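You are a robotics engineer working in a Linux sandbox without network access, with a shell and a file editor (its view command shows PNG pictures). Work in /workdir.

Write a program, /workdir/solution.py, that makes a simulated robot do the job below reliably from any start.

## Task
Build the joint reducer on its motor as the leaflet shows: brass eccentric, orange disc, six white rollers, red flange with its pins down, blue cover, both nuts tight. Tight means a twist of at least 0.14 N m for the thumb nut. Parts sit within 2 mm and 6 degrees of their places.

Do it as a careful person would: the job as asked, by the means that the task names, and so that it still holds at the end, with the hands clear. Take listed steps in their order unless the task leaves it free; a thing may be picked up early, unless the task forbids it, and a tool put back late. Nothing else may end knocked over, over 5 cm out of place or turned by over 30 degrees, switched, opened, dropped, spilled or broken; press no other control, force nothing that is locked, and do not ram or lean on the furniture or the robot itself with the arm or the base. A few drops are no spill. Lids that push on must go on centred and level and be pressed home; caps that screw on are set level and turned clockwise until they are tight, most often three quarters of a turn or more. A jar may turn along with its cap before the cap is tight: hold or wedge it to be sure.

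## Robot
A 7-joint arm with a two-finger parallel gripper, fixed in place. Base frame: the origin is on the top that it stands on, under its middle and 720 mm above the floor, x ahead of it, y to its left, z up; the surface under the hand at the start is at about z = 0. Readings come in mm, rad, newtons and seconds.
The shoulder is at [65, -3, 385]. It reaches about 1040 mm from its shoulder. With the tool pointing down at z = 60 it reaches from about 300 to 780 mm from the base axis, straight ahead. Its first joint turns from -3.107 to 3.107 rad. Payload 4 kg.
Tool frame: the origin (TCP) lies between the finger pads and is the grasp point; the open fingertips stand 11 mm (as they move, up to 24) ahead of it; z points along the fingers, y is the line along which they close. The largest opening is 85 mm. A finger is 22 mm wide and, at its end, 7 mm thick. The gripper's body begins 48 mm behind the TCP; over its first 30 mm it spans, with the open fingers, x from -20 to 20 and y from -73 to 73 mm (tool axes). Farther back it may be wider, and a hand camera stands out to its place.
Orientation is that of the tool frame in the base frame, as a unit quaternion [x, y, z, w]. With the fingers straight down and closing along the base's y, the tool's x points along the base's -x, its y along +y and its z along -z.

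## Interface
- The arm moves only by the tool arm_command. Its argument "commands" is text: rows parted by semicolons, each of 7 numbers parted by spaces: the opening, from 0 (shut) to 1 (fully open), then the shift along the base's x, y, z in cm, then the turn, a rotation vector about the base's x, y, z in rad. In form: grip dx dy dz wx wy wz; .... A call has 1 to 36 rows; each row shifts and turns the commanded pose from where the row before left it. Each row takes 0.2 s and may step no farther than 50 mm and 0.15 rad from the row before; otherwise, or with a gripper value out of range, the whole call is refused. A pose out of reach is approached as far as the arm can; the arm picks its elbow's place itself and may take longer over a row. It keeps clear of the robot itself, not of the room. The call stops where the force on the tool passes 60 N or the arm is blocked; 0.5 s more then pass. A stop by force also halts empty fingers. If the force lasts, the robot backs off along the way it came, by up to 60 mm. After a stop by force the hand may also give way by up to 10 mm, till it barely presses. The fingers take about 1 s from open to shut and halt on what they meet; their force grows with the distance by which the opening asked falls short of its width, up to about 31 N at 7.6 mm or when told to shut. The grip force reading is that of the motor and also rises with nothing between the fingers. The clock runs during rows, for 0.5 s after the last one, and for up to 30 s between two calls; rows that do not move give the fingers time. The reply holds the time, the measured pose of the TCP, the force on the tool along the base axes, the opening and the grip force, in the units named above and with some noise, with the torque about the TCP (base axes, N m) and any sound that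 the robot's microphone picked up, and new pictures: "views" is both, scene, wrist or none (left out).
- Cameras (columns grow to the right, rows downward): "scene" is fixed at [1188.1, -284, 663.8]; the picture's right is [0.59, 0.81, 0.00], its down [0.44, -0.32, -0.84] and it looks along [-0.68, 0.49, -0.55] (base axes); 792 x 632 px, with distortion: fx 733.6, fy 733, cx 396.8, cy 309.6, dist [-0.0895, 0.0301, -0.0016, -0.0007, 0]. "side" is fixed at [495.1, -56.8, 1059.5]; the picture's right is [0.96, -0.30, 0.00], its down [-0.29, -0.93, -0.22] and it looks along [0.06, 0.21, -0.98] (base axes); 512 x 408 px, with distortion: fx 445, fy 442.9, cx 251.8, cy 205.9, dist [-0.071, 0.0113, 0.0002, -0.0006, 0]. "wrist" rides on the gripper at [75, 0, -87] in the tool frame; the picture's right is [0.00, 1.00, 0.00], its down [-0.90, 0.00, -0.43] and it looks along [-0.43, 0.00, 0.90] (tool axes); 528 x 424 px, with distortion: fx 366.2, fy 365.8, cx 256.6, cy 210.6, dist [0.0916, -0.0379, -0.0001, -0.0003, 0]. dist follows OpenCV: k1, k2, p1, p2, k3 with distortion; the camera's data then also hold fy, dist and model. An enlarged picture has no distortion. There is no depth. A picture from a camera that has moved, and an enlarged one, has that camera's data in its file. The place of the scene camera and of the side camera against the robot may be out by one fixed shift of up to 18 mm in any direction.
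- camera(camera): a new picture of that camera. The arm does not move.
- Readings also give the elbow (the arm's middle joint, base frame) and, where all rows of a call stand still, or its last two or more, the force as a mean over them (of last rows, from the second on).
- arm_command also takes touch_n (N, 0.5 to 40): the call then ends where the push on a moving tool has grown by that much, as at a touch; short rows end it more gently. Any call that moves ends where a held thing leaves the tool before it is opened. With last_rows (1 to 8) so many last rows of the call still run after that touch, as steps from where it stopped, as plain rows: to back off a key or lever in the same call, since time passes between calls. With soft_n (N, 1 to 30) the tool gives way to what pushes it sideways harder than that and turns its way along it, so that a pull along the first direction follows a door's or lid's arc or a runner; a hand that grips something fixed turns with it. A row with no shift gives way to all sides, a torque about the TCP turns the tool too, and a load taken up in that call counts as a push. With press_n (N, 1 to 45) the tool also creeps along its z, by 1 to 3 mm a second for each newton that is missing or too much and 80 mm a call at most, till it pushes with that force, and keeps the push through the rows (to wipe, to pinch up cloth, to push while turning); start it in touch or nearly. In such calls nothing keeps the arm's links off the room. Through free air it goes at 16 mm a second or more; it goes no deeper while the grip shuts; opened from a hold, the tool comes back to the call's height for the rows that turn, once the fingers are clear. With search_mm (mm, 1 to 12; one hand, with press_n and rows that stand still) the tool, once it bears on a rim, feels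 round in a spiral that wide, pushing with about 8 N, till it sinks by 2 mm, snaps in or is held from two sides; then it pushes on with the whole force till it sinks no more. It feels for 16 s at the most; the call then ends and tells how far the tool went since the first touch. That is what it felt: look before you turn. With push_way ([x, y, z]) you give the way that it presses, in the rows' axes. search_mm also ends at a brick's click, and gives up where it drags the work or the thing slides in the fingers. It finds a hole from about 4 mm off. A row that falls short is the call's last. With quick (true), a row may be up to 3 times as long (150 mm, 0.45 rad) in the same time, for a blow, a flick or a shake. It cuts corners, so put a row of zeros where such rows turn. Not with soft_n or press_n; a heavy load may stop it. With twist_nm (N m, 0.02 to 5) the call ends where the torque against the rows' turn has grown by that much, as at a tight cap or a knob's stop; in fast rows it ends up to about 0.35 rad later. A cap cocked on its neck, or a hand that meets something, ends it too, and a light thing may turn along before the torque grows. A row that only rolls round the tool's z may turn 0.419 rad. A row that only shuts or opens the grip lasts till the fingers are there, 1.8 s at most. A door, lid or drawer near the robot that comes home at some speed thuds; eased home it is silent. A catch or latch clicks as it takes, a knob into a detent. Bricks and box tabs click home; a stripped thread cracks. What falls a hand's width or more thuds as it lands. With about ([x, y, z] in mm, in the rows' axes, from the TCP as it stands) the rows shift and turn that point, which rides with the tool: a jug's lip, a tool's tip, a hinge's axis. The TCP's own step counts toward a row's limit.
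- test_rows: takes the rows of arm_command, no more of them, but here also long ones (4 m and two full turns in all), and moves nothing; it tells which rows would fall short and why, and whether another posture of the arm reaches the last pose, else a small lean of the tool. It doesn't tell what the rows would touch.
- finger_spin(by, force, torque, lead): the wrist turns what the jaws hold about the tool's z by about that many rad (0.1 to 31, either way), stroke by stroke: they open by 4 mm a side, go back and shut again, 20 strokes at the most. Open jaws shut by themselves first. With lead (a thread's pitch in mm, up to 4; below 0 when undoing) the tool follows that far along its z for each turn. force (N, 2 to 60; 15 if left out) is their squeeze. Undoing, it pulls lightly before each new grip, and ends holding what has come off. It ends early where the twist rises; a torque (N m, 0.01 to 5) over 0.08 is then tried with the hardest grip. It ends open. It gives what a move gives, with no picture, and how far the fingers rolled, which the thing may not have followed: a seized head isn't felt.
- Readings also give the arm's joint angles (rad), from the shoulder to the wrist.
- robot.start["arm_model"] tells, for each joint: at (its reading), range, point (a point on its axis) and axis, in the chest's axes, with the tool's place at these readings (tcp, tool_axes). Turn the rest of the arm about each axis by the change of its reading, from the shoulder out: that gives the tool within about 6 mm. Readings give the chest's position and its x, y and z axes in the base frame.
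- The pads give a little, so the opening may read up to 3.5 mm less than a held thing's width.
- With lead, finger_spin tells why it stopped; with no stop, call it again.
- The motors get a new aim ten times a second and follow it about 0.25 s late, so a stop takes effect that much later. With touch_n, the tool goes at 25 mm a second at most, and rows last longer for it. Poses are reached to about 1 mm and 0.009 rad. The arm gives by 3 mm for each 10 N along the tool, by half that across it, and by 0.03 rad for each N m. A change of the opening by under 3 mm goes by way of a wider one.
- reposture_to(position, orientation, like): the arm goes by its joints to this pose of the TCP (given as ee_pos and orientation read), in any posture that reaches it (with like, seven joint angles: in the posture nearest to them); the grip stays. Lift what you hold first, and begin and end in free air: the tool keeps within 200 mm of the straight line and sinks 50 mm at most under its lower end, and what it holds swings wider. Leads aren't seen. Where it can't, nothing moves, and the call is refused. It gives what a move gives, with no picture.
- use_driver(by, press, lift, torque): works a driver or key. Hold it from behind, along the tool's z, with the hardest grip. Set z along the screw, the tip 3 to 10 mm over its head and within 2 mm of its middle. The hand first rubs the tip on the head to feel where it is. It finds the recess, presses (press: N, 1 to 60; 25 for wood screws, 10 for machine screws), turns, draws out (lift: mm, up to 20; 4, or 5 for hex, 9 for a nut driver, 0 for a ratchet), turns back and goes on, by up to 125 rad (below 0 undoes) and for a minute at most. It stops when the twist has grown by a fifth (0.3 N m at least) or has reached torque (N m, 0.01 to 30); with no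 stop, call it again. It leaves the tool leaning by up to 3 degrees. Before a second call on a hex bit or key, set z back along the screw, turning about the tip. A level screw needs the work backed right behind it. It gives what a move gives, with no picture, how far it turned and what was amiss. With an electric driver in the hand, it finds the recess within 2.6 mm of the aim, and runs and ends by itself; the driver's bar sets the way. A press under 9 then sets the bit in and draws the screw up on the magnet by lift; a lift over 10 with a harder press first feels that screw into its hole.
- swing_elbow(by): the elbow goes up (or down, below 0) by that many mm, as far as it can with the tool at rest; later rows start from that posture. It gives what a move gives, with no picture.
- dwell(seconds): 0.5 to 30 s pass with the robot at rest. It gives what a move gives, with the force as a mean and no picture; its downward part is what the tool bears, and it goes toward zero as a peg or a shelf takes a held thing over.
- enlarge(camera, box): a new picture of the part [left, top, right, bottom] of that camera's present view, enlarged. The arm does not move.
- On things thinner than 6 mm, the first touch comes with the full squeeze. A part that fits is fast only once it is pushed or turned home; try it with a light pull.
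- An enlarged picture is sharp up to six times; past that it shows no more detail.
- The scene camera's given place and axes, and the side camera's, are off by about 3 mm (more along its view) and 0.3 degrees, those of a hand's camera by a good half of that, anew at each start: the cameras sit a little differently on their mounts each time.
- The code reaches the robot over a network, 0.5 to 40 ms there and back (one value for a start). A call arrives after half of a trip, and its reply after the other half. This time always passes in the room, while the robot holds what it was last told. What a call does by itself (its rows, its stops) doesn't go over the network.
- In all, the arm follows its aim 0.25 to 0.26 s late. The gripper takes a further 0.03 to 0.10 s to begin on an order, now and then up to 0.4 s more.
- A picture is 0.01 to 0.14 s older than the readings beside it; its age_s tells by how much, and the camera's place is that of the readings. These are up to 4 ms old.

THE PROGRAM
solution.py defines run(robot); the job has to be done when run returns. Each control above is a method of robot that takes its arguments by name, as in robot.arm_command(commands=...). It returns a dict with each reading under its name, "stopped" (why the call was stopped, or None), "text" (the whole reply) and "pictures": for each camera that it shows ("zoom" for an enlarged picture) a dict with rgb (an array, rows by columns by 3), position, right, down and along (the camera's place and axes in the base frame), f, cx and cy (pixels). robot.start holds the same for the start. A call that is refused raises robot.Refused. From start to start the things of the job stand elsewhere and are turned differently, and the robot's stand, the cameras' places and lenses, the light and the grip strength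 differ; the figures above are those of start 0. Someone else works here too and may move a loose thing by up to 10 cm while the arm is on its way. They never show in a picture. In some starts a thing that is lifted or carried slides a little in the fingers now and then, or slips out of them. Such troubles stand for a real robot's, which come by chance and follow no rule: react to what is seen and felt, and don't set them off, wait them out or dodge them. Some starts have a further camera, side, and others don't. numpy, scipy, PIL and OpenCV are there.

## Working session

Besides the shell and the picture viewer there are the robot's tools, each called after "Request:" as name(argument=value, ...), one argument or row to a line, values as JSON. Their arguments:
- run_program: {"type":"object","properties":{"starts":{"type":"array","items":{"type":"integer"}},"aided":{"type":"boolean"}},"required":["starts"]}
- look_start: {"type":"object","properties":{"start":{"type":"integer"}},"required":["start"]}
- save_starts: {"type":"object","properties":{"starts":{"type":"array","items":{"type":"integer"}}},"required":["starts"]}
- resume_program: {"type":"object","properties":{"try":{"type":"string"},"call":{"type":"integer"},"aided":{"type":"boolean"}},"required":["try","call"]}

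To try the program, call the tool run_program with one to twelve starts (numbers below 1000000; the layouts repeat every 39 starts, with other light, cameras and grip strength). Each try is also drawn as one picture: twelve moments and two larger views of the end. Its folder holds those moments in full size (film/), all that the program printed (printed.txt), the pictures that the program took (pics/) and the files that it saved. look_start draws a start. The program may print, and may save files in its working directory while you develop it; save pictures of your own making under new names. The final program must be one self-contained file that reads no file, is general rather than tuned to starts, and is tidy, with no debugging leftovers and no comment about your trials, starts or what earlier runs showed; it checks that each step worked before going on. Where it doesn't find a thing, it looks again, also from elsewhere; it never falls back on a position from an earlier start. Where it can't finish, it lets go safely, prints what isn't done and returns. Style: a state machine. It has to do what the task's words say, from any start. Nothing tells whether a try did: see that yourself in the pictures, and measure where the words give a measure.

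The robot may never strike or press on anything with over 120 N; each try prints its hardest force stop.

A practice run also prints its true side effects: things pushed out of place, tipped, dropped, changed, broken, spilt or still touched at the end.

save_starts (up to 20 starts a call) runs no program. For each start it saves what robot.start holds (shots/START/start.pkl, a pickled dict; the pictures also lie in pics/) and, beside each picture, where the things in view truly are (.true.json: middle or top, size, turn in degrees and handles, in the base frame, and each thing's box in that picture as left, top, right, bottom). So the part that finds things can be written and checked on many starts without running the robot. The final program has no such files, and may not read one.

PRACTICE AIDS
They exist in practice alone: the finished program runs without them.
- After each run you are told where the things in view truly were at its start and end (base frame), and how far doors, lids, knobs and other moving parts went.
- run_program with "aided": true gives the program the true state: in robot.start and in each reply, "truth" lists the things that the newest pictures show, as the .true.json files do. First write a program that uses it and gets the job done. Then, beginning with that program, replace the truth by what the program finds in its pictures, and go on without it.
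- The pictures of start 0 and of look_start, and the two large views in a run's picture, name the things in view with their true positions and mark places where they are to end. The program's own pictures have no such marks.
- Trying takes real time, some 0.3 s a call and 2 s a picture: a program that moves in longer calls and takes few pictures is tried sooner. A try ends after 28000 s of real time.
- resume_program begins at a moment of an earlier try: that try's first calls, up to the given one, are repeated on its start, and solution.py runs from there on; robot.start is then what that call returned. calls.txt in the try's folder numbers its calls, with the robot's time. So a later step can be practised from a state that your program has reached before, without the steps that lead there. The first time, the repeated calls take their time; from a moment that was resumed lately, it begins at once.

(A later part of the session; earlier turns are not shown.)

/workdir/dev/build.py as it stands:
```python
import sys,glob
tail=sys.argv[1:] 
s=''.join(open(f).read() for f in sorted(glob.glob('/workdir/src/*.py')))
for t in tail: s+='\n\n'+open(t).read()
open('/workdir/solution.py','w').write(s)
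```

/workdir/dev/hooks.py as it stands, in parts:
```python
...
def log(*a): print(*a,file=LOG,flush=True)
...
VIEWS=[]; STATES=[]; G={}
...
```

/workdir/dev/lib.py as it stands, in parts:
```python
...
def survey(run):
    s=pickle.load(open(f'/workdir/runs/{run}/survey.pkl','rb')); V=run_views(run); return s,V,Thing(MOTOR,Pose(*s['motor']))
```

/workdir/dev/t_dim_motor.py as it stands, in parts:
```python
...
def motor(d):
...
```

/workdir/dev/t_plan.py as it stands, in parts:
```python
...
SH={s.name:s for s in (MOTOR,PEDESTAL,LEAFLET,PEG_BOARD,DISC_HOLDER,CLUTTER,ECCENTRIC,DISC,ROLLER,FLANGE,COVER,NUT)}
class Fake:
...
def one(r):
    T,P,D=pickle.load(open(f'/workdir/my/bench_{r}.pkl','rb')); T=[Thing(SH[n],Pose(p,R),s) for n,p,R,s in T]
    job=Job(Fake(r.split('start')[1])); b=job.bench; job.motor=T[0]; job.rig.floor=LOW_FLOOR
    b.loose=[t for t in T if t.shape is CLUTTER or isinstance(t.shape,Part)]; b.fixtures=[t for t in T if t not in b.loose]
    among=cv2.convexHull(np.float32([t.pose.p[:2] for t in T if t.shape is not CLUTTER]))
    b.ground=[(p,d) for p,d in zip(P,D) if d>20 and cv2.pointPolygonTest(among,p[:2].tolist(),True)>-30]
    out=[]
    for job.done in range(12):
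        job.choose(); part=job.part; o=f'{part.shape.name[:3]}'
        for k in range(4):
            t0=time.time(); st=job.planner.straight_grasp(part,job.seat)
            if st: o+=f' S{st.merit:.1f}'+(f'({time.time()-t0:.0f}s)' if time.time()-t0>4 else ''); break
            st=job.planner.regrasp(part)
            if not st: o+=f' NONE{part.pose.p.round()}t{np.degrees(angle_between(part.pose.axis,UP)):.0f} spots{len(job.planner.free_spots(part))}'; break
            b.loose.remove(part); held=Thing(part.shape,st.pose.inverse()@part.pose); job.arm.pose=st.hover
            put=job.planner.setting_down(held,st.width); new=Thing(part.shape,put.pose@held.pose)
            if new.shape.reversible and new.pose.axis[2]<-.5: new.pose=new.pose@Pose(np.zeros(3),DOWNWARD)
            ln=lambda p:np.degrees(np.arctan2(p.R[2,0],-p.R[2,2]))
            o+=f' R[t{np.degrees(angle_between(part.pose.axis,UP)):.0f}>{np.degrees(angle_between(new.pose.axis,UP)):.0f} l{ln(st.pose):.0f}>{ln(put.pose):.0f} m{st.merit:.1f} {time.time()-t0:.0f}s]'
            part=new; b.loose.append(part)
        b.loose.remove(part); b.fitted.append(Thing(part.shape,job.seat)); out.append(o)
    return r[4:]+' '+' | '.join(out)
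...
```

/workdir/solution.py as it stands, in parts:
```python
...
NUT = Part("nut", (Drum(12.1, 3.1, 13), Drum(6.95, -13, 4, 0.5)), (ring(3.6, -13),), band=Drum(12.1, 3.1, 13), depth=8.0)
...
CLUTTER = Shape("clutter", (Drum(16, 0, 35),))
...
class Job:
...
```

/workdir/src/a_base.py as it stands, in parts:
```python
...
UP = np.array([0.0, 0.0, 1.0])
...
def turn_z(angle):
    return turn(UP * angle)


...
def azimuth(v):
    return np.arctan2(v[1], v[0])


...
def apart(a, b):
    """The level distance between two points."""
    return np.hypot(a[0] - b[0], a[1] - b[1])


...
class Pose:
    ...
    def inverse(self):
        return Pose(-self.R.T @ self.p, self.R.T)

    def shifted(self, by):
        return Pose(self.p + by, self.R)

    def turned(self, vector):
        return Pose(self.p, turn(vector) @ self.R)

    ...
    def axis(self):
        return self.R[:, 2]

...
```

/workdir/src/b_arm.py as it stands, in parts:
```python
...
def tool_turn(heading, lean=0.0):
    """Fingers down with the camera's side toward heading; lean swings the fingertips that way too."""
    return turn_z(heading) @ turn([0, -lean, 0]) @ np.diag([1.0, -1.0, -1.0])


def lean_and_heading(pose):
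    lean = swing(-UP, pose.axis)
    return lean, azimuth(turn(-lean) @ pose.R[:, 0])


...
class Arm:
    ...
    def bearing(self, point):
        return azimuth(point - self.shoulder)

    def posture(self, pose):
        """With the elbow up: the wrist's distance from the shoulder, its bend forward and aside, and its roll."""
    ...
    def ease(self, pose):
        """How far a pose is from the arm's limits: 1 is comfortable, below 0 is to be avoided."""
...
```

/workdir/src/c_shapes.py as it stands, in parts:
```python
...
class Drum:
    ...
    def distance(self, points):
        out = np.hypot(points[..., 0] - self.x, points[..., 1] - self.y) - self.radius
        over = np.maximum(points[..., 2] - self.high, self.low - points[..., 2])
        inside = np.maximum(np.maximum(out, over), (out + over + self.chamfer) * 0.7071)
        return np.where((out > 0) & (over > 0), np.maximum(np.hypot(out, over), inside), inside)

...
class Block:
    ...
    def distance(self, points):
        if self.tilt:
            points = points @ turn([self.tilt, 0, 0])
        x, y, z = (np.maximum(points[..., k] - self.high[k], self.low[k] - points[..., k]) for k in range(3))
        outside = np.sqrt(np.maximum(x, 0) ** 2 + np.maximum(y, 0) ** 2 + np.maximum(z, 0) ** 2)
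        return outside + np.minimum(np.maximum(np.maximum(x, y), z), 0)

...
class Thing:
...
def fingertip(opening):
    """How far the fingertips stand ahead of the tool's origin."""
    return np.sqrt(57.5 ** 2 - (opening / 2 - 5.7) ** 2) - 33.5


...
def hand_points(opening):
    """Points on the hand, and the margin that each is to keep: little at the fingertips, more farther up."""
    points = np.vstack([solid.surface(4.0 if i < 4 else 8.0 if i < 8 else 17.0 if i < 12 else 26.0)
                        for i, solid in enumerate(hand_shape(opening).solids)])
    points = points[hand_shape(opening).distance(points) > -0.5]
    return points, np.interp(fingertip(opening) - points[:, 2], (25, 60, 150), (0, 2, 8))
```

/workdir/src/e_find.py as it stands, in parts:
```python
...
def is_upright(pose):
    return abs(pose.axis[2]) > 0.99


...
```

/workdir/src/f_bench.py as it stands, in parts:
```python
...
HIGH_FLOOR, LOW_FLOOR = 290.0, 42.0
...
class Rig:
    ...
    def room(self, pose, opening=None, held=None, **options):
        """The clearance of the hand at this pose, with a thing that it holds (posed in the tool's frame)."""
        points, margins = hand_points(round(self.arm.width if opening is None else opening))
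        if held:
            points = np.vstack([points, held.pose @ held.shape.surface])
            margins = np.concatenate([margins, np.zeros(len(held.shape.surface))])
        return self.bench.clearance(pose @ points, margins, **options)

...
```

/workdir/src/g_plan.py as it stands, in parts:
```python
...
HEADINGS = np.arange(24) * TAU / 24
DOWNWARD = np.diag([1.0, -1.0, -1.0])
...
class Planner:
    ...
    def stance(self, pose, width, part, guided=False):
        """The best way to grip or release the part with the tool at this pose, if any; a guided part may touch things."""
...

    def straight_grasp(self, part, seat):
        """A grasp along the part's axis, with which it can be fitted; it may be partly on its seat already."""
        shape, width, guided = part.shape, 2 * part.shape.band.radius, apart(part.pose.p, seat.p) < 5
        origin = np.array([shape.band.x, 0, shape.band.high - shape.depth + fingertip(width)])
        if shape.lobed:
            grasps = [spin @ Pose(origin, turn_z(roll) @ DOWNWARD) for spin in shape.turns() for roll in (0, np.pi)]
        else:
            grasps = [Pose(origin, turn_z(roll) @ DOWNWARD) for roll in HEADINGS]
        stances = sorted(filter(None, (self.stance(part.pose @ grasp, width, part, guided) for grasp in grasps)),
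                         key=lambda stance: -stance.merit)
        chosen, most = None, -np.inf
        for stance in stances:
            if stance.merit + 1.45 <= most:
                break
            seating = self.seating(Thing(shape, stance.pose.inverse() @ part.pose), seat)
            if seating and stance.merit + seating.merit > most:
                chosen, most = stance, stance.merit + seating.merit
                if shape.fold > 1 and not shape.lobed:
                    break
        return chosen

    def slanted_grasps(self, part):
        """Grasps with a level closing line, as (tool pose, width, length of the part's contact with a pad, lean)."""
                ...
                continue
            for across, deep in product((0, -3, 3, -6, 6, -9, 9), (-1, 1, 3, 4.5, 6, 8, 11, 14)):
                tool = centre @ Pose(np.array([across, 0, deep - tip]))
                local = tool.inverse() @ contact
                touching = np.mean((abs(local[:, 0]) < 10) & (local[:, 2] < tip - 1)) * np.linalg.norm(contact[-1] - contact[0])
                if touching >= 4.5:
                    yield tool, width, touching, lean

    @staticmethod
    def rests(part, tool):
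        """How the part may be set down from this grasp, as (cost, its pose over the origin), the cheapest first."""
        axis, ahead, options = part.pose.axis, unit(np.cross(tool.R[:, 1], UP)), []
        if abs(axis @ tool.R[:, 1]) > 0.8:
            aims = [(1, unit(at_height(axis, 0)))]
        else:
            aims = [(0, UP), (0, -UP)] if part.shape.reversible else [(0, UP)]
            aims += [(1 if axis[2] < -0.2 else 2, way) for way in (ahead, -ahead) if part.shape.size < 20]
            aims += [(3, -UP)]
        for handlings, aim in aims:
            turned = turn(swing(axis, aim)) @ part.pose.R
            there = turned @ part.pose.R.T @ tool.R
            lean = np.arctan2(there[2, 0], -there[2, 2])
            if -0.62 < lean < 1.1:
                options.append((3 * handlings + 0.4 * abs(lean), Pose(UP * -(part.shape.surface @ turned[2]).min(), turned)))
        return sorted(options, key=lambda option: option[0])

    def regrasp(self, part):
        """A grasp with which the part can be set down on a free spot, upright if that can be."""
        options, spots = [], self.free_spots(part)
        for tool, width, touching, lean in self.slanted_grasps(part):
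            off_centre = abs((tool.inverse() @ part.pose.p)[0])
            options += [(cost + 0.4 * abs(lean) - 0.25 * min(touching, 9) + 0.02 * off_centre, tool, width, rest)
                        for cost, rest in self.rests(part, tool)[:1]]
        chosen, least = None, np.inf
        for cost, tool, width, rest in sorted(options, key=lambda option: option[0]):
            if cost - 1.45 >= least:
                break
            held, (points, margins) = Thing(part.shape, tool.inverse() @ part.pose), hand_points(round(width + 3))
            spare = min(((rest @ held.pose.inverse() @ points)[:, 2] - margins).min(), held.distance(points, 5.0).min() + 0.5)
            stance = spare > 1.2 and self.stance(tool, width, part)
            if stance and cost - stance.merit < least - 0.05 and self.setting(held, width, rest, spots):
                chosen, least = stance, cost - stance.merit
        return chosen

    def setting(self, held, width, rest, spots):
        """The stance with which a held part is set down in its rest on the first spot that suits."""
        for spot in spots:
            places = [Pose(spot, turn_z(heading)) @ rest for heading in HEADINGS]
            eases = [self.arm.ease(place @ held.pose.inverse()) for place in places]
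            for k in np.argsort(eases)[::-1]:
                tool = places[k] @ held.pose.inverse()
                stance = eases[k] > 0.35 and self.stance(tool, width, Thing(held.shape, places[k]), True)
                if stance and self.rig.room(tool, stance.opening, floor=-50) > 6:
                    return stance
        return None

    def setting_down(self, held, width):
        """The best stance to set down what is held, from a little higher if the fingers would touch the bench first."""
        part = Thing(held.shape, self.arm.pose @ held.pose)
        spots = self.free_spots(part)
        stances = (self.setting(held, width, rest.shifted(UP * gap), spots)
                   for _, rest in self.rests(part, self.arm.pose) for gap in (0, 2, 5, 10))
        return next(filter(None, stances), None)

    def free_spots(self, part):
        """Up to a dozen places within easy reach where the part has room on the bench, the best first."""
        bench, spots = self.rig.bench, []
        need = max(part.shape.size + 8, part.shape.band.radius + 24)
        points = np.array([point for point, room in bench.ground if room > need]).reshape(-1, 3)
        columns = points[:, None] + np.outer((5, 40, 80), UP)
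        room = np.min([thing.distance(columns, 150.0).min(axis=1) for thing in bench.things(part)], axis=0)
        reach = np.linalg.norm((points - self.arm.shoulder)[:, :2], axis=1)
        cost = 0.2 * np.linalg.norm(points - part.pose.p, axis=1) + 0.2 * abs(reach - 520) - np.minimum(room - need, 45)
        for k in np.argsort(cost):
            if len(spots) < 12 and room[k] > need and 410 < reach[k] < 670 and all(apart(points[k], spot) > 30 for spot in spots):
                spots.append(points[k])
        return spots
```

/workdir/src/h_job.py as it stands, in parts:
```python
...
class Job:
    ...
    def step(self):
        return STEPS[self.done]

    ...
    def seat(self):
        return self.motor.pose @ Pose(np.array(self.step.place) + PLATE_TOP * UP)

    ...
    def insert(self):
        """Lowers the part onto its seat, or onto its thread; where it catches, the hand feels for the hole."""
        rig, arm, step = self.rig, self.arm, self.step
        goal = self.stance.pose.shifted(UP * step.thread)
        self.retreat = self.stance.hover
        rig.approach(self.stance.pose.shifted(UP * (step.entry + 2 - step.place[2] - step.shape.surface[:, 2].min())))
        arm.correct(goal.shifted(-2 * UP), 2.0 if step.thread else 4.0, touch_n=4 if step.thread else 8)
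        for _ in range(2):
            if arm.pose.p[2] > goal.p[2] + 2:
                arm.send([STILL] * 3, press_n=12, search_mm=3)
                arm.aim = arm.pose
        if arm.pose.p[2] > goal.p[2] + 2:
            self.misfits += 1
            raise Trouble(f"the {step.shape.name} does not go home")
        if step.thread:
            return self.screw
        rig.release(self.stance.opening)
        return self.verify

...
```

```bash
cd /workdir && cat > dev/t_dbg.py <<'E'
from t_plan import *
def load(r):
    T,P,D=pickle.load(open(f'/workdir/my/bench_{r}.pkl','rb')); T=[Thing(SH[n],Pose(p,R),s) for n,p,R,s in T]
    job=Job(Fake(r.split('start')[1])); b=job.bench; job.motor=T[0]; job.rig.floor=LOW_FLOOR
    b.loose=[t for t in T if t.shape is CLUTTER or isinstance(t.shape,Part)]; b.fixtures=[t for t in T if t not in b.loose]
    among=cv2.convexHull(np.float32([t.pose.p[:2] for t in T if t.shape is not CLUTTER]))
    b.ground=[(p,d) for p,d in zip(P,D) if d>20 and cv2.pointPolygonTest(among,p[:2].tolist(),True)>-30]
    return job
if __name__=='__main__':
    job=load('010_start27'); b=job.bench; print(job.motor.pose.p,apart(job.motor.pose.p,job.arm.shoulder))
    for job.done in range(4): b.fitted.append(Thing(job.step.shape,job.seat))
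    job.done=4; seat=job.seat
    for roll in HEADINGS:
        tool=seat@Pose(np.array([0,0,3+fingertip(14)]),turn_z(roll)@DOWNWARD)
        print(round(np.degrees(roll)),round(job.arm.ease(tool),2),np.array(job.arm.posture(tool)),round(job.rig.room(tool,14),1),round(job.rig.room(tool,19),1),round(job.arm.ease(tool.shifted(UP*50)),2))
    job=load('011_start3'); b=job.bench; part=[t for t in b.loose if t.shape is NUT and t.pose.axis[2]<.9][0]; pl=job.planner; print(part.pose.p,part.pose.axis)
    seen=set(); spots=pl.free_spots(part)
    for tool,width,touching,lean in pl.slanted_grasps(part):
        R=pl.rests(part,tool); key=(round(np.degrees(lean)),round(np.degrees(lean_and_heading(tool)[1])))
        if R and R[0][0]<2.9:
            held=Thing(NUT,tool.inverse()@part.pose); st=pl.stance(tool,width,part)
            if key not in seen and st: seen.add(key); print(key,round(touching,1),R[0][0],held.distance(hand_points(round(width+3))[0],5.).min(),bool(pl.setting(held,width,R[0][1],spots)))
E
python3 dev/t_dbg.py
```

```text
[375.69  14.35   0.  ] 316.0162854788623
0 0.05 [286.74   0.14  -0.     0.7 ] 3.6 3.4 0.55
15 0.05 [286.74   0.14  -0.     0.97] 3.6 3.7 0.55
30 0.05 [286.74   0.14  -0.     1.23] 3.6 3.7 0.55
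45 0.05 [286.74   0.14  -0.     1.49] 3.6 3.7 0.55
60 0.05 [286.74   0.14  -0.     1.75] 3.6 3.1 0.55
75 0.05 [286.74   0.14  -0.     2.01] 3.6 2.0 0.55
90 0.05 [286.74   0.14  -0.     2.27] 3.6 3.0 0.55
105 0.05 [286.74   0.14  -0.     2.54] 3.6 2.0 0.33
120 -0.2 [286.74   0.14  -0.     2.8 ] 3.6 3.7 -0.2
135 -0.72 [286.74   0.14  -0.     3.06] 3.6 3.7 -0.72
150 -0.52 [286.74   0.14  -0.    -2.96] 3.6 3.7 -0.52
165 0.0 [286.74   0.14  -0.    -2.7 ] 3.6 3.5 0.0
180 0.05 [286.74   0.14  -0.    -2.44] 3.6 3.4 0.52
195 0.05 [286.74   0.14  -0.    -2.18] 3.6 3.7 0.55
210 0.05 [286.74   0.14  -0.    -1.91] 3.6 3.7 0.55
225 0.05 [286.74   0.14  -0.    -1.65] 3.6 3.7 0.55
240 0.05 [286.74   0.14  -0.    -1.39] 3.6 3.1 0.55
255 0.05 [286.74   0.14  -0.    -1.13] 3.6 2.0 0.55
270 0.05 [286.74   0.14  -0.    -0.87] 3.6 3.0 0.55
285 0.05 [286.74   0.14  -0.    -0.61] 3.6 2.0 0.55
300 0.05 [286.74   0.14  -0.    -0.34] 3.6 3.7 0.55
315 0.05 [286.74   0.14  -0.    -0.08] 3.6 3.7 0.55
330 0.05 [286.74   0.14  -0.     0.18] 3.6 3.7 0.55
345 0.05 [286.74   0.14  -0.     0.44] 3.6 3.5 0.55
[276.21 303.87   8.48] [-0.97  0.04  0.26]
```

```bash
cd /workdir && python3 - <<'E'
import json,glob,numpy as np,pickle
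out=[]
for n in range(39):
    T={}
    for f in glob.glob(f'shots/{n}/pics/*.true.json'):
        for t in json.load(open(f))['things']: T[t['name']]=t
    m=[t for k,t in T.items() if 'motor' in k and 'conn' not in k]
    out.append((n,[ (t['name'],round(np.hypot(t['centre'][0]-60,t['centre'][1]))) for t in m]))
print([o for o in out if o[1]][:5], set(k for k in T))
for r in sorted(glob.glob('runs/01[01]_*/survey.pkl')):
    p=pickle.load(open(r,'rb'))['motor'][0]; print(r[9:-11],round(np.hypot(p[0]-60,p[1])),end='; ')
print()
# estimate from holders
for n in range(39):
    T={}
    for f in glob.glob(f'shots/{n}/pics/*.true.json'):
        for t in json.load(open(f))['things']: T[t['name']]=t
    if 'peg holder' in T and 'disc holder' in T:
        c=np.array(T['peg holder']['centre'])*.47+np.array(T['disc holder']['centre'])*.53; print(n,round(np.hypot(c[0]-60,c[1])),end='; ')
E
```

```text
[] {'lobed disc', 'ring roller', 'thumb nut', 'peg holder', 'brass eccentric', 'output flange', 'reducer cover'}
start0 508; start27 316; start10 576; start2 531; start20 354; start24 461; start25 573; start26 530; start3 531; start32 531; start36 527; start5 648; start6 553; start9 526; 
8 543; 9 525; 14 526; 28 576; 29 434; 33 546; 37 552; 
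```

```bash
cd /workdir && python3 - <<'E'
g='src/g_plan.py'
s=open(g).read()
a=s.index('    def straight_grasp'); b=s.index('        stances = sorted(filter(None, (self.stance(part.pose @ grasp')
s=s[:a]+'''    def straight_grasp(self, part, seat):
        """A grasp with which the part can be fitted: along its axis, or a little aslant for a seat close to the robot."""
        shape, width, guided = part.shape, 2 * part.shape.band.radius, apart(part.pose.p, seat.p) < 5
        cramped = self.arm.ease(Pose(seat.p + 25 * UP, tool_turn(self.arm.bearing(seat.p)))) < 0.2
        lean = -0.26 if cramped and shape is not NUT and not shape.lobed else 0.0
        tip = np.array([shape.band.x, 0, shape.band.high - shape.depth - 8 * lean])
        grasps = [Pose(tip, tool_turn(roll, lean)) @ Pose(-UP * fingertip(width)) for roll in ((0, np.pi) if shape.lobed else HEADINGS)]
        if shape.lobed:
            grasps = [spin @ grasp for spin in shape.turns() for grasp in grasps]
'''+s[b:]
a=s.index('    def regrasp'); b=s.index('    def free_spots')
s=s[:a]+'''    @staticmethod
    def fall(held, width, rest):
        """How far above its rest a held part must be let go, as the fingers would touch the bench first."""
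        points, margins = hand_points(round(width + 3))
        return max(0.0, 1.2 - ((rest @ held.pose.inverse() @ points)[:, 2] - margins).min())

    def regrasp(self, part):
        """A grasp with which the part can be set down on a free spot, upright if that can be."""
        options, spots = [], self.free_spots(part)
        for tool, width, touching, lean in self.slanted_grasps(part):
            held = Thing(part.shape, tool.inverse() @ part.pose)
            for cost, rest in self.rests(part, tool)[:1]:
                fall = self.fall(held, width, rest)
                cost += 0.4 * abs(lean) - 0.25 * min(touching, 9) + 0.02 * abs(held.pose.p[0]) + 0.4 * fall
                options += [(cost, tool, width, held, rest)] * int(fall < 4)
        chosen, least = None, np.inf
        for cost, tool, width, held, rest in sorted(options, key=lambda option: option[0]):
            if cost - 1.45 >= least:
                break
            stance = held.distance(hand_points(round(width + 3))[0], 5.0).min() > 0.7 and self.stance(tool, width, part)
            if stance and cost - stance.merit < least - 0.05 and self.setting(held, width, rest, spots, part):
                chosen, least = stance, cost - stance.merit
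        return chosen

    def setting(self, held, width, rest, spots, part=None):
        """The stance with which a held part is set down in its rest on the first spot that suits."""
        fall = self.fall(held, width, rest)
        for spot in spots:
            places = [Pose(spot + fall * UP, turn_z(heading)) @ rest for heading in HEADINGS]
            eases = [self.arm.ease(place @ held.pose.inverse()) for place in places]
            for k in np.argsort(eases)[::-1]:
                tool, there = places[k] @ held.pose.inverse(), Thing(held.shape, places[k])
                if eases[k] > 0.35 and self.onward(there, part) and self.rig.room(tool, width + 9, without=[part], floor=-50) > 6:
                    stance = self.stance(tool, width, there, True)
                    if stance:
                        return stance
        return None

    def onward(self, there, part):
        """Whether a part set down like this stands upright, or can be taken at a slant that turns it further."""
        axis = there.pose.axis
        if is_upright(there.pose) and (axis[2] > 0 or there.shape.reversible):
            return True
        headings = HEADINGS[::2] if is_upright(there.pose) else [azimuth(axis), azimuth(-axis)][:1 + there.shape.reversible]
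        turns = [tool_turn(heading + back, lean) for heading in headings for back, lean in ((0, -0.6), (np.pi, 1.05))]
        tools = [Pose(there.pose.p + 6 * UP - 20 * turned[:, 2], turned) for turned in turns]
        return any(self.arm.ease(tool) > 0.4 and self.rig.room(tool, 35, without=[part], floor=-50) > 6 for tool in tools)

    def setting_down(self, held, width):
        """The best stance to set down what is held."""
        part = Thing(held.shape, self.arm.pose @ held.pose)
        rests = sorted(self.rests(part, self.arm.pose), key=lambda rest: rest[0] + 0.4 * self.fall(held, width, rest[1]))
        spots = self.free_spots(part)
        return next(filter(None, (self.setting(held, width, rest, spots) for _, rest in rests)), None)

'''+s[b:]
open(g,'w').write(s)
h='src/h_job.py'
s=open(h).read()
s=s.replace("press_n=12, search_mm=3)","press_n=12, search_mm=3, push_way=[0, 0, -1])")
open(h,'w').write(s)
E
sed -i "s/if st: o+=f' S{st.merit:.1f}'/if st: o+=f' S{st.merit:.1f}'*int(k>0 or st.merit<1.1)+' lean'*int(st.pose.axis[2]>-.99)/" dev/t_plan.py
export OMP_NUM_THREADS=1 OPENBLAS_NUM_THREADS=1; time python3 dev/t_plan.py 010_start27 011_start{3,5,6,9,10,25,20} | sed -e 's/R\[t0>0 l\([-0-9]*\)>[-0-9]* m[0-9.]* [0-4]s\]/r\1/g'
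```

```text
start27 ecc lean | dis r-15 S1.2 | rol r-15 S1.7 | rol r-15 S1.7 | rol lean | rol lean | rol | rol r-15 S1.4 | fla r-28 S1.5 | cov r-15 S1.4 | nut R[t0>0 l-28>-28 m1.8 5s] S1.7 | nut
start3 ecc r15 S1.8 | dis | rol | rol | rol r-15 S1.5 | rol | rol r-15 S1.5 | rol | fla | cov r-35 S1.8 | nut | nut R[t75>90 l-15>-0 m1.7 1s] R[t90>0 l-28>62 m1.7 2s] S1.8
start5 ecc R[t91>0 l-28>61 m1.0 1s] S1.8 | dis r30 S1.3 | rol | rol R[t92>90 l0>-2 m1.6 3s] R[t90>0 l-28>62 m1.5 1s] S1.8 | rol | rol | rol | rol | fla r45 S1.8 | cov | nut | nut
start6 ecc r30 S1.8 | dis | rol | rol | rol | rol | rol | rol r-15 S1.8 | fla | cov r-35 S1.8 | nut | nut R[t180>180 l0>-0 m0.9 20s] R[t180>90 l62>-28 m1.2 16s] R[t90>0 l-35>55 m1.7 1s] S1.8
start9 ecc | dis | rol | rol | rol | rol | rol | rol | fla | cov r45 S1.8 | nut R[t151>180 l0>29 m1.0 1s] R[t180>90 l62>-28 m1.2 15s] R[t90>0 l-35>55 m1.8 1s] S1.8 | nut
start10 ecc R[t92>0 l-28>60 m1.0 1s] S1.8 | dis | rol | rol R[t0>0 l0>0 m1.5 10s] S1.8 | rol | rol | rol | rol | fla | cov r-35 S1.8 | nut | nut
start25 ecc R[t91>90 l-15>-15 m0.9 1s] R[t90>0 l-28>62 m1.1 2s] S1.8 | dis r15 S1.4 | rol | rol | rol | rol | rol | rol r-15 S1.8 | fla | cov r55 S1.8 | nut | nut R[t0>0 l-15>-15 m1.8 13s] S1.8
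start20 ecc | dis | rol r-15 S1.8 | rol r-15 S1.8 | rol r-15 S1.8 | rol | rol | rol r-28 S1.4 | fla | cov | nut | nut R[t0>0 l-35>-35 m1.5 6s] S1.5
real	2m14.203s
user	4m12.847s
sys	0m0.270s
```

```bash
cd /workdir
python3 dev/build.py dev/hooks.py && python3 -m pyflakes solution.py 2>/dev/null | head
```

```text
(no output)
```

Request:
run_program(
  starts=[0,27,5,6],
  aided=true,
)

```text
start 0: the program ran to its end; ended at 1069 s after 460 calls; force stops 0; side effects: none; picture: runs/016_start0/film.png
truly, at the start (base frame, mm): brass eccentric middle [751.0, 115.0, 6.0], turned -28.0 degrees; lobed disc middle [683.0, 250.0, 22.0], turned 22.0 degrees; ring roller middle [462.0, 140.0, 10.0], turned 73.0 degrees; ring roller middle [266.0, 295.0, 7.0], turned -101.0 degrees; ring roller middle [685.0, 379.0, 10.0], turned 113.0 degrees; ring roller middle [355.0, 83.0, 10.0], turned 11.0 degrees; ring roller middle [428.0, 114.0, 10.0], turned -74.0 degrees; ring roller middle [542.0, 113.0, 10.0], turned -31.0 degrees; output flange middle [555.0, 312.0, 20.0], turned 3.0 degrees; reducer cover middle [858.0, 306.0, 9.0], turned 78.0 degrees; thumb nut middle [478.0, 56.0, 13.0], turned -5.0 degrees; thumb nut middle [633.0, 361.0, 13.0], turned 2.0 degrees; reducer leaflet middle [435.0, 493.0, 133.0], turned 0.0 degrees; mainboard leaflet middle [-5.0, 529.0, 133.0], turned 0.0 degrees; plug-in relay middle [145.0, 260.0, 17.0], turned 6.0 degrees; peg holder middle [341.0, 255.0, 8.0], turned -14.0 degrees
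truly, at the end (base frame, mm): brass eccentric middle [527.0, 205.0, 78.0], turned -10.0 degrees; lobed disc middle [525.0, 204.0, 77.0], turned 12.0 degrees; ring roller middle [492.0, 205.0, 82.0], turned -47.0 degrees; ring roller middle [508.0, 234.0, 82.0], turned -32.0 degrees; ring roller middle [558.0, 205.0, 82.0], turned -100.0 degrees; ring roller middle [541.0, 234.0, 82.0], turned -117.0 degrees; ring roller middle [541.0, 176.0, 82.0], turned -133.0 degrees; ring roller middle [508.0, 176.0, 82.0], turned 164.0 degrees; output flange middle [525.0, 205.0, 95.0], turned -55.0 degrees; reducer cover middle [526.0, 205.0, 101.0], turned -60.0 degrees; thumb nut middle [492.0, 205.0, 111.0], turned -32.0 degrees; thumb nut middle [558.0, 205.0, 111.0], turned -141.0 degrees; disc holder middle [689.0, 219.0, 11.0], turned 7.0 degrees; reducer leaflet middle [435.0, 493.0, 133.0], turned 0.0 degrees; peg holder middle [341.0, 255.0, 8.0], turned -14.0 degrees
The reducer is built.
calls 460 cpu 121

start 27: the program ran to its end; ended at 1122 s after 536 calls; force stops 0; side effects: none; picture: runs/016_start27/film.png
truly, at the start (base frame, mm): brass eccentric middle [431.0, 206.0, 6.0], turned -175.0 degrees; lobed disc middle [332.0, -117.0, 22.0], turned -110.0 degrees; ring roller middle [477.0, -1.0, 10.0], turned -39.0 degrees; ring roller middle [585.0, 173.0, 10.0], turned -106.0 degrees; ring roller middle [529.0, -11.0, 10.0], turned -118.0 degrees; ring roller middle [407.0, 56.0, 18.0], turned 10.0 degrees; ring roller middle [354.0, 148.0, 10.0], turned -53.0 degrees; ring roller middle [250.0, 242.0, 10.0], turned -148.0 degrees; output flange middle [158.0, -136.0, 20.0], turned 112.0 degrees; reducer cover middle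 [216.0, -240.0, 9.0], turned -43.0 degrees; thumb nut middle [248.0, 113.0, 13.0], turned 73.0 degrees; thumb nut middle [634.0, 103.0, 13.0], turned -144.0 degrees
truly, at the end (base frame, mm): brass eccentric middle [373.0, 12.0, 78.0], turned -131.0 degrees; lobed disc middle [374.0, 14.0, 77.0], turned -126.0 degrees; ring roller middle [343.0, 23.0, 82.0], turned 7.0 degrees; ring roller middle [384.0, -18.0, 82.0], turned 107.0 degrees; ring roller middle [351.0, -10.0, 82.0], turned -99.0 degrees; ring roller middle [398.0, 38.0, 82.0], turned 56.0 degrees; ring roller middle [367.0, 46.0, 82.0], turned -40.0 degrees; ring roller middle [407.0, 6.0, 82.0], turned 179.0 degrees; output flange middle [375.0, 14.0, 95.0], turned 21.0 degrees; reducer cover middle [375.0, 14.0, 101.0], turned 105.0 degrees; thumb nut middle [398.0, 37.0, 111.0], turned -38.0 degrees; thumb nut middle [351.0, -9.0, 111.0], turned -152.0 degrees; reducer leaflet middle [549.0, -195.0, 133.0], turned -133.0 degrees; peg holder middle [499.0, 124.0, 8.0], turned -135.0 degrees; disc holder middle [305.0, -100.0, 11.0], turned -125.0 degrees; power connector middle [598.0, 258.0, 11.0], turned -140.0 degrees
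The reducer is built.
calls 536 cpu 132

start 5: the program ran to its end; ended at 1104 s after 509 calls; force stops 0; side effects: none; picture: runs/016_start5/film.png
truly, at the start (base frame, mm): brass eccentric middle [508.0, 299.0, 9.0], turned 0.0 degrees; lobed disc middle [855.0, 306.0, 22.0], turned -22.0 degrees; ring roller middle [519.0, 340.0, 10.0], turned -3.0 degrees; ring roller middle [553.0, 216.0, 19.0], turned -95.0 degrees; ring roller middle [560.0, 325.0, 10.0], turned -101.0 degrees; ring roller middle [416.0, 125.0, 10.0], turned -30.0 degrees; ring roller middle [757.0, 142.0, 10.0], turned -142.0 degrees; ring roller middle [594.0, 241.0, 7.0], turned 88.0 degrees; output flange middle [983.0, 155.0, 20.0], turned 81.0 degrees; reducer cover middle [654.0, 350.0, 9.0], turned 60.0 degrees; thumb nut middle [412.0, 293.0, 13.0], turned -114.0 degrees; thumb nut middle [521.0, 84.0, 13.0], turned 66.0 degrees; peg holder middle [522.0, 218.0, 8.0], turned 0.0 degrees; power connector middle [345.0, 190.0, 11.0], turned -5.0 degrees; plug-in relay middle [295.0, 260.0, 17.0], turned 6.0 degrees; motor connector middle [290.0, 175.0, 11.0], turned 3.0 degrees
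truly, at the end (base frame, mm): brass eccentric middle [677.0, 205.0, 78.0], turned 1.0 degrees; lobed disc middle [675.0, 205.0, 77.0], turned 9.0 degrees; ring roller middle [692.0, 234.0, 82.0], turned -120.0 degrees; ring roller middle [642.0, 205.0, 82.0], turned 160.0 degrees; ring roller middle [708.0, 205.0, 82.0], turned -117.0 degrees; ring roller middle [659.0, 234.0, 82.0], turned -30.0 degrees; ring roller middle [658.0, 176.0, 82.0], turned 112.0 degrees; ring roller middle [691.0, 176.0, 82.0], turned -156.0 degrees; output flange middle [675.0, 205.0, 95.0], turned 84.0 degrees; reducer cover middle [674.0, 205.0, 101.0], turned 60.0 degrees; thumb nut middle [708.0, 205.0, 111.0], turned -153.0 degrees; thumb nut middle [642.0, 205.0, 111.0], turned 39.0 degrees; peg holder middle [522.0, 218.0, 8.0], turned 0.0 degrees; disc holder middle [838.0, 280.0, 11.0], turned -37.0 degrees; reducer leaflet middle [675.0, 529.0, 133.0], turned 0.0 degrees
The reducer is built.
calls 509 cpu 130 0:inspect:ric where one was seen 2:set_down:ped out of the fingers 4:pick:ped out of the fingers

start 6: the program ran to its end; ended at 509 s after 343 calls; force stops 0; side effects: cy cover is still touched; picture: runs/016_start6/film.png
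truly, at the start (base frame, mm): brass eccentric middle [891.0, 191.0, 6.0], turned -19.0 degrees; lobed disc middle [710.0, 249.0, 22.0], turned 18.0 degrees; ring roller middle [382.0, 282.0, 19.0], turned 5.0 degrees; ring roller middle [596.0, 73.0, 10.0], turned 80.0 degrees; ring roller middle [566.0, 119.0, 10.0], turned -54.0 degrees; ring roller middle [310.0, 132.0, 10.0], turned -43.0 degrees; ring roller middle [527.0, 101.0, 10.0], turned -86.0 degrees; ring roller middle [462.0, 51.0, 10.0], turned -66.0 degrees; output flange middle [704.0, 84.0, 20.0], turned 178.0 degrees; reducer cover middle [850.0, 287.0, 9.0], turned 125.0 degrees; thumb nut middle [521.0, 56.0, 13.0], turned -52.0 degrees; thumb nut middle [453.0, 337.0, 13.0], turned -32.0 degrees; peg holder middle [407.0, 219.0, 8.0], turned 1.0 degrees; power connector middle [245.0, 190.0, 11.0], turned -5.0 degrees; motor connector middle [190.0, 175.0, 11.0], turned 3.0 degrees; plug-in relay middle [195.0, 260.0, 17.0], turned 6.0 degrees
truly, at the end (base frame, mm): brass eccentric middle [577.0, 205.0, 78.0], turned 5.0 degrees; lobed disc middle [575.0, 205.0, 77.0], turned 10.0 degrees; ring roller middle [592.0, 234.0, 82.0], turned -8.0 degrees; ring roller middle [592.0, 176.0, 82.0], turned 7.0 degrees; ring roller middle [542.0, 205.0, 82.0], turned 157.0 degrees; ring roller middle [558.0, 234.0, 82.0], turned -67.0 degrees; ring roller middle [558.0, 176.0, 82.0], turned 95.0 degrees; ring roller middle [608.0, 205.0, 82.0], turned -65.0 degrees; output flange middle [576.0, 205.0, 95.0], turned 87.0 degrees; reducer cover middle [850.0, 288.0, 63.0], turned 125.0 degrees; thumb nut middle [521.0, 56.0, 13.0], turned -52.0 degrees; thumb nut middle [453.0, 337.0, 13.0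], turned -32.0 degrees; disc holder middle [713.0, 218.0, 11.0], turned 3.0 degrees; reducer leaflet middle [535.0, 450.0, 133.0], turned -2.0 degrees
Not done: cover, nut, nut
calls 343 cpu 104 3:inspect:ler where one was seen 9:set_down: to set the cover down 9:set_down: to set the cover down 9:set_down: to set the cover down 9:set_down: to set the cover down 9:set_down: to set the cover down 9:set_down: to set the cover down 9:set_down: to set the cover down 9:set_down: to set the cover down 9:set_down: to set the cover down 9:set_down: to set the cover down 9:set_down: to set the cove
```

```bash
cd /workdir; grep -n "" runs/016_start6/log.txt | grep -A9 "\[9\] choose" | cut -c1-230 | head -14; grep -B8 -A8 "3\] inspect.*!!!" runs/016_start6/log.txt | cut -c1-220; echo; head -c 9000 runs/016_start5/log.txt | cut -c1-240
```

```text
133:328-328 [9] choose 0s cove[848 287  10]t0s84
134:   ident [331] cove[849 287  10]t0s79 d [ 0.1 -0.2 -0.1] err[-1.5 -0.3  0.8] truetilt 0
135:328-332 [9] inspect 1s 
136:332-332 [9] plan 1s seat=False lean35 m1.75 w33 o42 h[ 7.7  0.  22.5]
137:   held 343 [ 7.6  0.1 23. ] d [0.2 0.1 0.3] [0.1 0.7 0.1] s0.70 w33.4 err[-0.7 -1.   0.7] truetilt 0
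138:332-343 [9] pick 1s 
139:343-343 [9] set_down 0s !!! Trouble: there is no place to set the cover down
140:343-343 [9] recover 0s 
141:343-343 [9] set_down 0s !!! Trouble: there is no place to set the cover down
142:343-343 [9] recover 0s 
125-134 [2] pick 1s 
   held 136 [-0.4  0.1 27.5] d [-0.  -0.1  0.2] [0.1 0.  0. ] s0.52 w14.0 err[-1.  -0.5 -0.2] truetilt 0
134-136 [2] carry 1s 
136-141 [2] insert 0s [-0.2  0.7 -0.3]
   verify [-0.1  0.6  2.3] yaw0.0 s0.66 [66, 66, 32, 31, 25, 10, 9, 5, 1, 4] err[-0.9 -1.   2.3] truetilt 0
141-143 [3] verify 1s 
143-143 [3] choose 0s roll[525 100  11]t0s79
   ident [148, 146] roll[524  90   7]t91s5 d [-1.3 -9.5 -3.7] err[62.1 39.5 -3. ] truetilt 0
143-148 [3] inspect 2s !!! Trouble: there is no roller where one was seen
148-148 [3] recover 0s 
   stock + roll[593 124   9]t0s80  - 
148-152 [3] search 1s 
152-152 [3] choose 0s roll[593 124   9]t0s80
   ident [156, 154] roll[592 124  10]t0s73 d [-0.9  0.1  0.5] err[-1.3 -0.4 -0.1] truetilt 0
152-157 [3] inspect 1s 
157-157 [3] plan 1s seat=True lean0 m1.75 w14 o23 h[ 0.  0. 27.]
   held 165 [-0.8  0.  27.3] d [-0.9  0.   0.1] [-0.   0.1  0. ] s0.55 w13.9 err[-1.5 -1.2 -0.1] truetilt 0

0-3 [0] find_motor 3s 
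3-12 [0] measure_motor 1s 
   stock + cove[654 350   9]t0s86 flan[982 155  20]t0s77 disc[856 305  22]t0s91 ecce[507 299   9]t90s54 nut[411 293  13]t0s71 roll[756 142  10]t0s79 nut[520  85  14]t0s70 roll[415 125  10]t0s86 roll[518 340  10]t0s81 roll[560 325  10]t0s77 
12-40 [0] survey 23s moto[674 205   0]t0s100 leaf[675 433   0]t0s76 peg [521 217   0]t0s77 disc[837 280   0]t0s74 ground2065
40-40 [0] choose 0s ecce[507 299   9]t90s54
   ident [44, 42] ecce[507 299  10]t63s28 d [-0.1 -0.3  1.3] err[-1.1 -0.2  1.1] truetilt 90
40-44 [0] inspect 2s !!! Trouble: there is no eccentric where one was seen
44-44 [0] recover 0s 
   stock + ecce[507 300   8]t89s64  - 
44-48 [0] search 2s 
48-48 [0] choose 0s ecce[507 300   8]t89s64
   ident [52, 50] ecce[506 300   8]t90s69 d [-0.4  0.1  0.4] err[-1.6  0.8 -0.9] truetilt 90
48-53 [0] inspect 2s 
53-53 [0] plan 1s seat=False lean28 m0.90 w18 o27 h[-3.   0.  22.9]
   held 61 [-4.1 -0.1 22.8] d [-1.4 -0.1 -0.4] [-0.   0.2 -0.2] s0.60 w17.4 err[-1.3 -0.  -0. ] truetilt 90
53-61 [0] pick 1s 
   held 63 [-3.7 -0.  22.7] d [ 0.4  0.  -0.1] [-0.   1.4  0. ] s0.67 w17.4 err[-0.5 -0.   0.5] truetilt 2
      67 arm_command {'touch_n': 3} p [614.3  55.   21.1] w 17.4 |  stopped in row 4: the force on the tool changed by as much as was asked; the commanded pose now lies on the row's line, as far along as the tool got
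61-69 [0] set_down 1s 
   ident [74, 72] ecce[609  72   6]t0s84 d [ 0.1 -0.3 -1.5] err[-0.9 -0.6 -0.2] truetilt 0
69-75 [0] inspect 1s 
75-75 [0] plan 1s seat=True lean0 m1.75 w18 o27 h[ 0.   0.  21.9]
   held 84 [-0.7 -0.1 22.2] d [-0.9 -0.1 -0.3] [ 0.  -0.1  0.8] s0.70 w17.6 err[-0.2  1.1 -0.2] truetilt 1
75-84 [0] pick 1s 
   held 86 [-0.6 -0.2 22. ] d [ 0.1 -0.  -0.1] [0.  0.1 0.4] s0.67 w17.6 err[-0.7  0.5  0.7] truetilt 0
84-86 [0] carry 1s 
86-91 [0] insert 0s [-0.7  1.  -1.5]
   verify [ 0.3 -0.2  1.2] yaw1.2 s0.76 [76, 76, 35, 20, 22, 13, 4, 2, 2, 2] err[-0.5 -0.5  1.2] truetilt 0
91-93 [1] verify 1s 
93-93 [1] choose 0s disc[856 305  22]t0s91
   ident [96] disc[856 305  22]t0s83 d [-0.3  0.1  0.7] err[ 0.9 -0.6  0.4] truetilt 0
93-97 [1] inspect 1s 
97-97 [1] plan 1s seat=False lean30 m1.41 w54 o63 h[-1.6 -0.  21.2]
   held 105 [-1.4  0.2 21.1] d [ 0.1  0.2 -0.3] [0.2 0.1 0.1] s0.74 w54.7 err[ 0.4 -0.6  0.2] truetilt 1
97-105 [1] pick 1s 
   held 107 [-1.5  0.  21.1] d [-0.2 -0.2 -0. ] [ 0.1  0.3 -0. ] s0.80 w54.7 err[0.8 0.  0.3] truetilt 0
      111 arm_command {'touch_n': 3} p [615.2  63.   24.1] w 54.7 |  stopped in row 3: the force on the tool changed by as much as was asked; the commanded pose now lies on the row's line, as far along as the tool got
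105-113 [1] set_down 1s 
   ident [118, 116] disc[616  72   5]t0s82 d [ 0.4 -0.3 -0.7] err[ 1.4 -0.2 -0.2] truetilt 0
113-119 [1] inspect 1s 
119-119 [1] plan 1s seat=True lean0 m1.24 w54 o63 h[ 2.5  0.  16.9]
   held 129 [ 1.1 -0.4 16.8] d [-0.3  0.3 -0.5] [-0.3 -0.9 -0.6] s0.65 w54.5 err[0.3 0.4 0.5] truetilt 1
119-129 [1] pick 1s 
   held 131 [ 1.2  0.2 16.8] d [ 0.1  0.6 -0. ] [ 0.4 -0.1  0.1] s0.68 w54.5 err[ 0.4 -0.  -0. ] truetilt 1
129-131 [1] carry 1s 
131-136 [1] insert 0s [-0.2 -0.3  0.3]
   verify [-0.7 -0.2  2.2] yaw-0.2 s0.75 [75, 75, 75, 17, 12, 10, 6, 10, 9, 16] err[1.5 0.5 2.2] truetilt 0
136-138 [2] verify 1s 
138-138 [2] choose 0s roll[594 241   7]t89s64
   ident [143, 141] roll[593 241   7]t91s72 d [-0.2 -0.   0.2] err[-0.6  0.4  0.2] truetilt 90
138-144 [2] inspect 3s 
144-144 [2] plan 2s seat=False lean0 m1.45 w14 o23 h[ 0.  0. 23.]
   held 154 [-0.7 -0.1 23.9] d [-0.2 -0.1  0.3] [-0.   0.5  0. ] s0.60 w12.8 err[-0.5  0.2 -0.4] truetilt 90
144-154 [2] pick 0s 
154-155 [2] set_down 0s !!! Dropped: the part slipped out of the fingers
155-155 [2] recover 0s 
      156 arm_command {} p [608.3  69.5  82.4] w 0.0 |  stopped in row 2: the held thing left the tool; the commanded pose is now the measured one
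   UNTWIST [607.5  69.6  82.8] [ 0.5  1.   0.6  1.5 -0.7  0.9 -0.1]
   stock + roll[674  23   7]t91s75  - 
155-163 [2] search 2s 
163-163 [2] choose 0s roll[552 216  20]t0s79
   ident [167, 165] roll[552 216  19]t0s72 d [-0.3  0.1 -0.7] err[-1.2  0.3 -0.2] truetilt 0
163-168 [2] inspect 1s 
168-168 [2] plan 1s seat=True lean0 m1.75 w14 o23 h[ 0.  0. 27.]
   held 176 [-0.3 -0.1 27.6] d [-0.3 -0.1  0.1] [ 0.1  0.2 -0. ] s0.58 w14.0 err[-1.4  0.6 -0.7] truetilt 0
168-176 [2] pick 1s 
   held 178 [-0.2 -0.2 27.5] d [ 0.1 -0.1 -0.1] [ 0.   0.2 -0. ] s0.56 w14.0 err[-0.5  0.6 -0.2] truetilt 0
176-178 [2] carry 1s 
178-182 [2] insert 0s [ 0.2 -0.3 -1.8]
   verify [0.3 0.9 1.8] yaw0.0 s0.71 [70, 71, 31, 31, 17, 17, 18, 15, 13, 12] err[-0.9 -0.6  1.8] truetilt 0
182-184 [3] verify 1s 
184-184 [3] choose 0s roll[756 143  10]t0s79
   ident [189, 187] roll[756 143  10]t0s69 d [ 0.2  0.1 -0.1] err[-1.1  0.7  0.4] truetilt 0
184-190 [3] inspect 1s 
190-190 [3] plan 1s seat=True lean0 m1.63 w14 o23 h[ 0.  0. 27.]
   held 201 [-1.3 -0.  27.6] d [-0.6 -0.   0. ] [ 0.1 -0.   0. ] s0.56 w13.1 err[-1.2 -0.2 -0.2] truetilt 1
190-201 [3] pick 1s 
   held 203 [-1.3 -0.1 27.6] d [-0.  -0.1  0. ] [-0.2  0.1 -0. ] s0.55 w13.1 err[-0.1  0.5 -0.3] truetilt 0
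201-203 [3] carry 1s 
203-209 [3] insert 0s [ 0.4  0.2 -0.2]
   verify [-0.   0.4  1.6] yaw0.0 s0.71 [69, 71, 28, 22, 6, 5, 14, 14, 8, 8] err[-1.1  0.3  1.6] truetilt 0
209-211 [4] verify 1s 
211-211 [4] choose 0s roll[674  23   7]t91s75
   ident [216, 214] roll[674  24   7]t90s73 d [-0.   0.5 -0. ] err[-0.8  0.8 -0.4] truetilt 90
211-217 [4] inspect 2s 
217-217 [4] plan 1s seat=False lean0 m1.32 w20 o29 h[ 0.   0.  19.3]
217-224 [4] pick 0s !!! Dropped: the part slipped out of the fingers
      225 arm_command {} p [673.9  23.   81.3] w 0.2 |  stopped in row 1: the held thing left the tool; the commanded pose is now the measured one
224-225 [4] recover 0s 
   stock + roll[674  23   6]t91s76  - 
225-230 [4] search 3s 
230-230 [4] choose 0s roll[674  23   6]t91s76
   ident [234, 232] roll[674  23   7]t90s67 d [-0.1  0.3  1.1] err[-0.9  0.3  0.1] truetilt 90
230-235 [4] inspect 3s 
235-235 [4] plan 1s seat=False lean0 m1.49 w20 o29 h[ 0.   0.  19.3]
   held 246 [-0.3 -0.1 19.7] d [-0.7 -0.1  0.3] [-0.1 -0.   0. ] s0.76 w19.9 err[-0.7 -0.5 -0.2] truetilt 90
235-246 [4] pick 1s 
   held 248 [-0.5 -0.1 20. ] d [-0.2  0.   0.3] [-0.1 -0.   0. ] s0.77 w19.9 err[-1.3  0.2 -0.3] truetilt 91
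      252 arm_command {'touch_n': 3} p [608.2  72.4  26.2] w 19.9 |  stopped in row 4: the force on the tool changed by as much as was asked; the commanded pose now lies on the row's line, as far along as the tool got
246-254 [4] set_down 1s 
   ident [259, 257] roll[607  72   7]t90s67 d [0.2 0.4 0.2] err[-0.6  0.4 -0.2] truetilt 90
254-260 [4] inspect 5s 
260-260 [4] plan 2s seat=False lean28 m1.47 w14 o23 h[ 0.  0. 25.]
   held 269 [-0.7  0.1 25.2] d [-0.8  0.1  0.1] [-0.   0.2 -0. ] s0.55 w14.2 err[-0.8  0.6 -0.4] truetilt 90
260-269 [4] pick 1s 
   held 271 [-0.7 -0.  25.3] d [ 0.  -0.1  0.1] [ 0.  0. -0.] s0.61 w14.2 err[-0.8 -0.3 -1. ] truetilt 180
      274 arm_command {'touch_n': 3} p [614.8  49.9  22. ] w 14.2 |  stopped in row 3: the force on the tool changed by as much as was asked; the commanded pose now lies on the row's line, as far along as the tool got
269-276 [4] set_down 1s 
   ident [281, 279] roll[608  71  10]t0s71 d [-0.7 -0.8  0.1] err[-0.9 -0.4 -0.2] truetilt 180
276-282 [4] inspect 1s 
282-282 [4] plan 3s seat=True lean0 m1.75 w14 o23 h[ 0.  0. 27.]
   held 293 [-0.8 -0.  28.2] d [-0.9 -0.   0. ] [ 0.   0.1 -0. ] s0.57 w14.1 err[-1.6  0.3 -0.5] truetilt 180
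282-293 [4] pick 1s 
   held 295 [-0.9 -0.1 28.2] d [-0.  -0.   0.1] [0.  0.2 0. ] s0.58 w14.1 err[-0.5  1.  -0.2] truetilt 180
293-295 [4] carry 2s 
295-302 [4] insert 0s [-0.9  0.5 -0.4]
   verify [-0.1  0.3  1.8] yaw0.0 s0.69 [68, 69, 27, 24, 12, 4, 11, 15, 6, 1] err[-0.   0.4  1.8] truetilt 180
302-304 [5] verify 1s 
304-304 [5] choose 0s roll[559 325  10]t0s77
   ident [309, 307] roll[559 325  10]t0s71 d [-0.  -0.2 -0. ] err[-0.6  0.3 -0. ] truetilt 0
304-310 [5] inspect 1s 
310-310 [5] plan 2s seat=True lean0 m1.75 w14 o23 h[ 0.  0. 27.]
   held 320 [-0.4 -0.  27.4] d [-0.7 -0.   0.1] [-0.   0.2  0. ] s0.60 w13.6 err[-0.8 -0.4 -0. ] truetilt 0
310-320 [5] pick 1s 
   held 322 [-0.5  0.  27.5] d [-0.1  0.   0.1] [ 0.1  0.1 -0. ] s0.54 w13.6 err[-1.5 -0.  -1. ] truetilt 0
320-322 [5] carry 2s 
322-327 [5] insert 0s [-1.   0.5 -0.3]
   verify [-0.4 -0.4  2.3] yaw0.0 s0.68 [66, 68, 28, 29, 27, 8, 8, 6, 3, 4] err[-0.3 -0.3  2.3] truetilt 0
327-329 [6] verify 0s 
329-329 [6] choose 0s roll[518 340  10]t0s81
   ident [334, 332] roll[518 340  10]t0s72 d [-0.4 -0.1  0.1] err[-0.9  0.4  0.3] truetilt 0
329-335 [6] inspect 1s 
335-335 [6] plan 1s seat=True lean0 m1.75 w14 o23 h[ 0.  0. 27.]
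   held 343 [ 0.  -0.1 27.5] d [-0.3 -0.1  0.1] [ 0.3 -0.1 -0. ] s0.56 w13.6 err[-0.9  0.3 -0.4] tru
```

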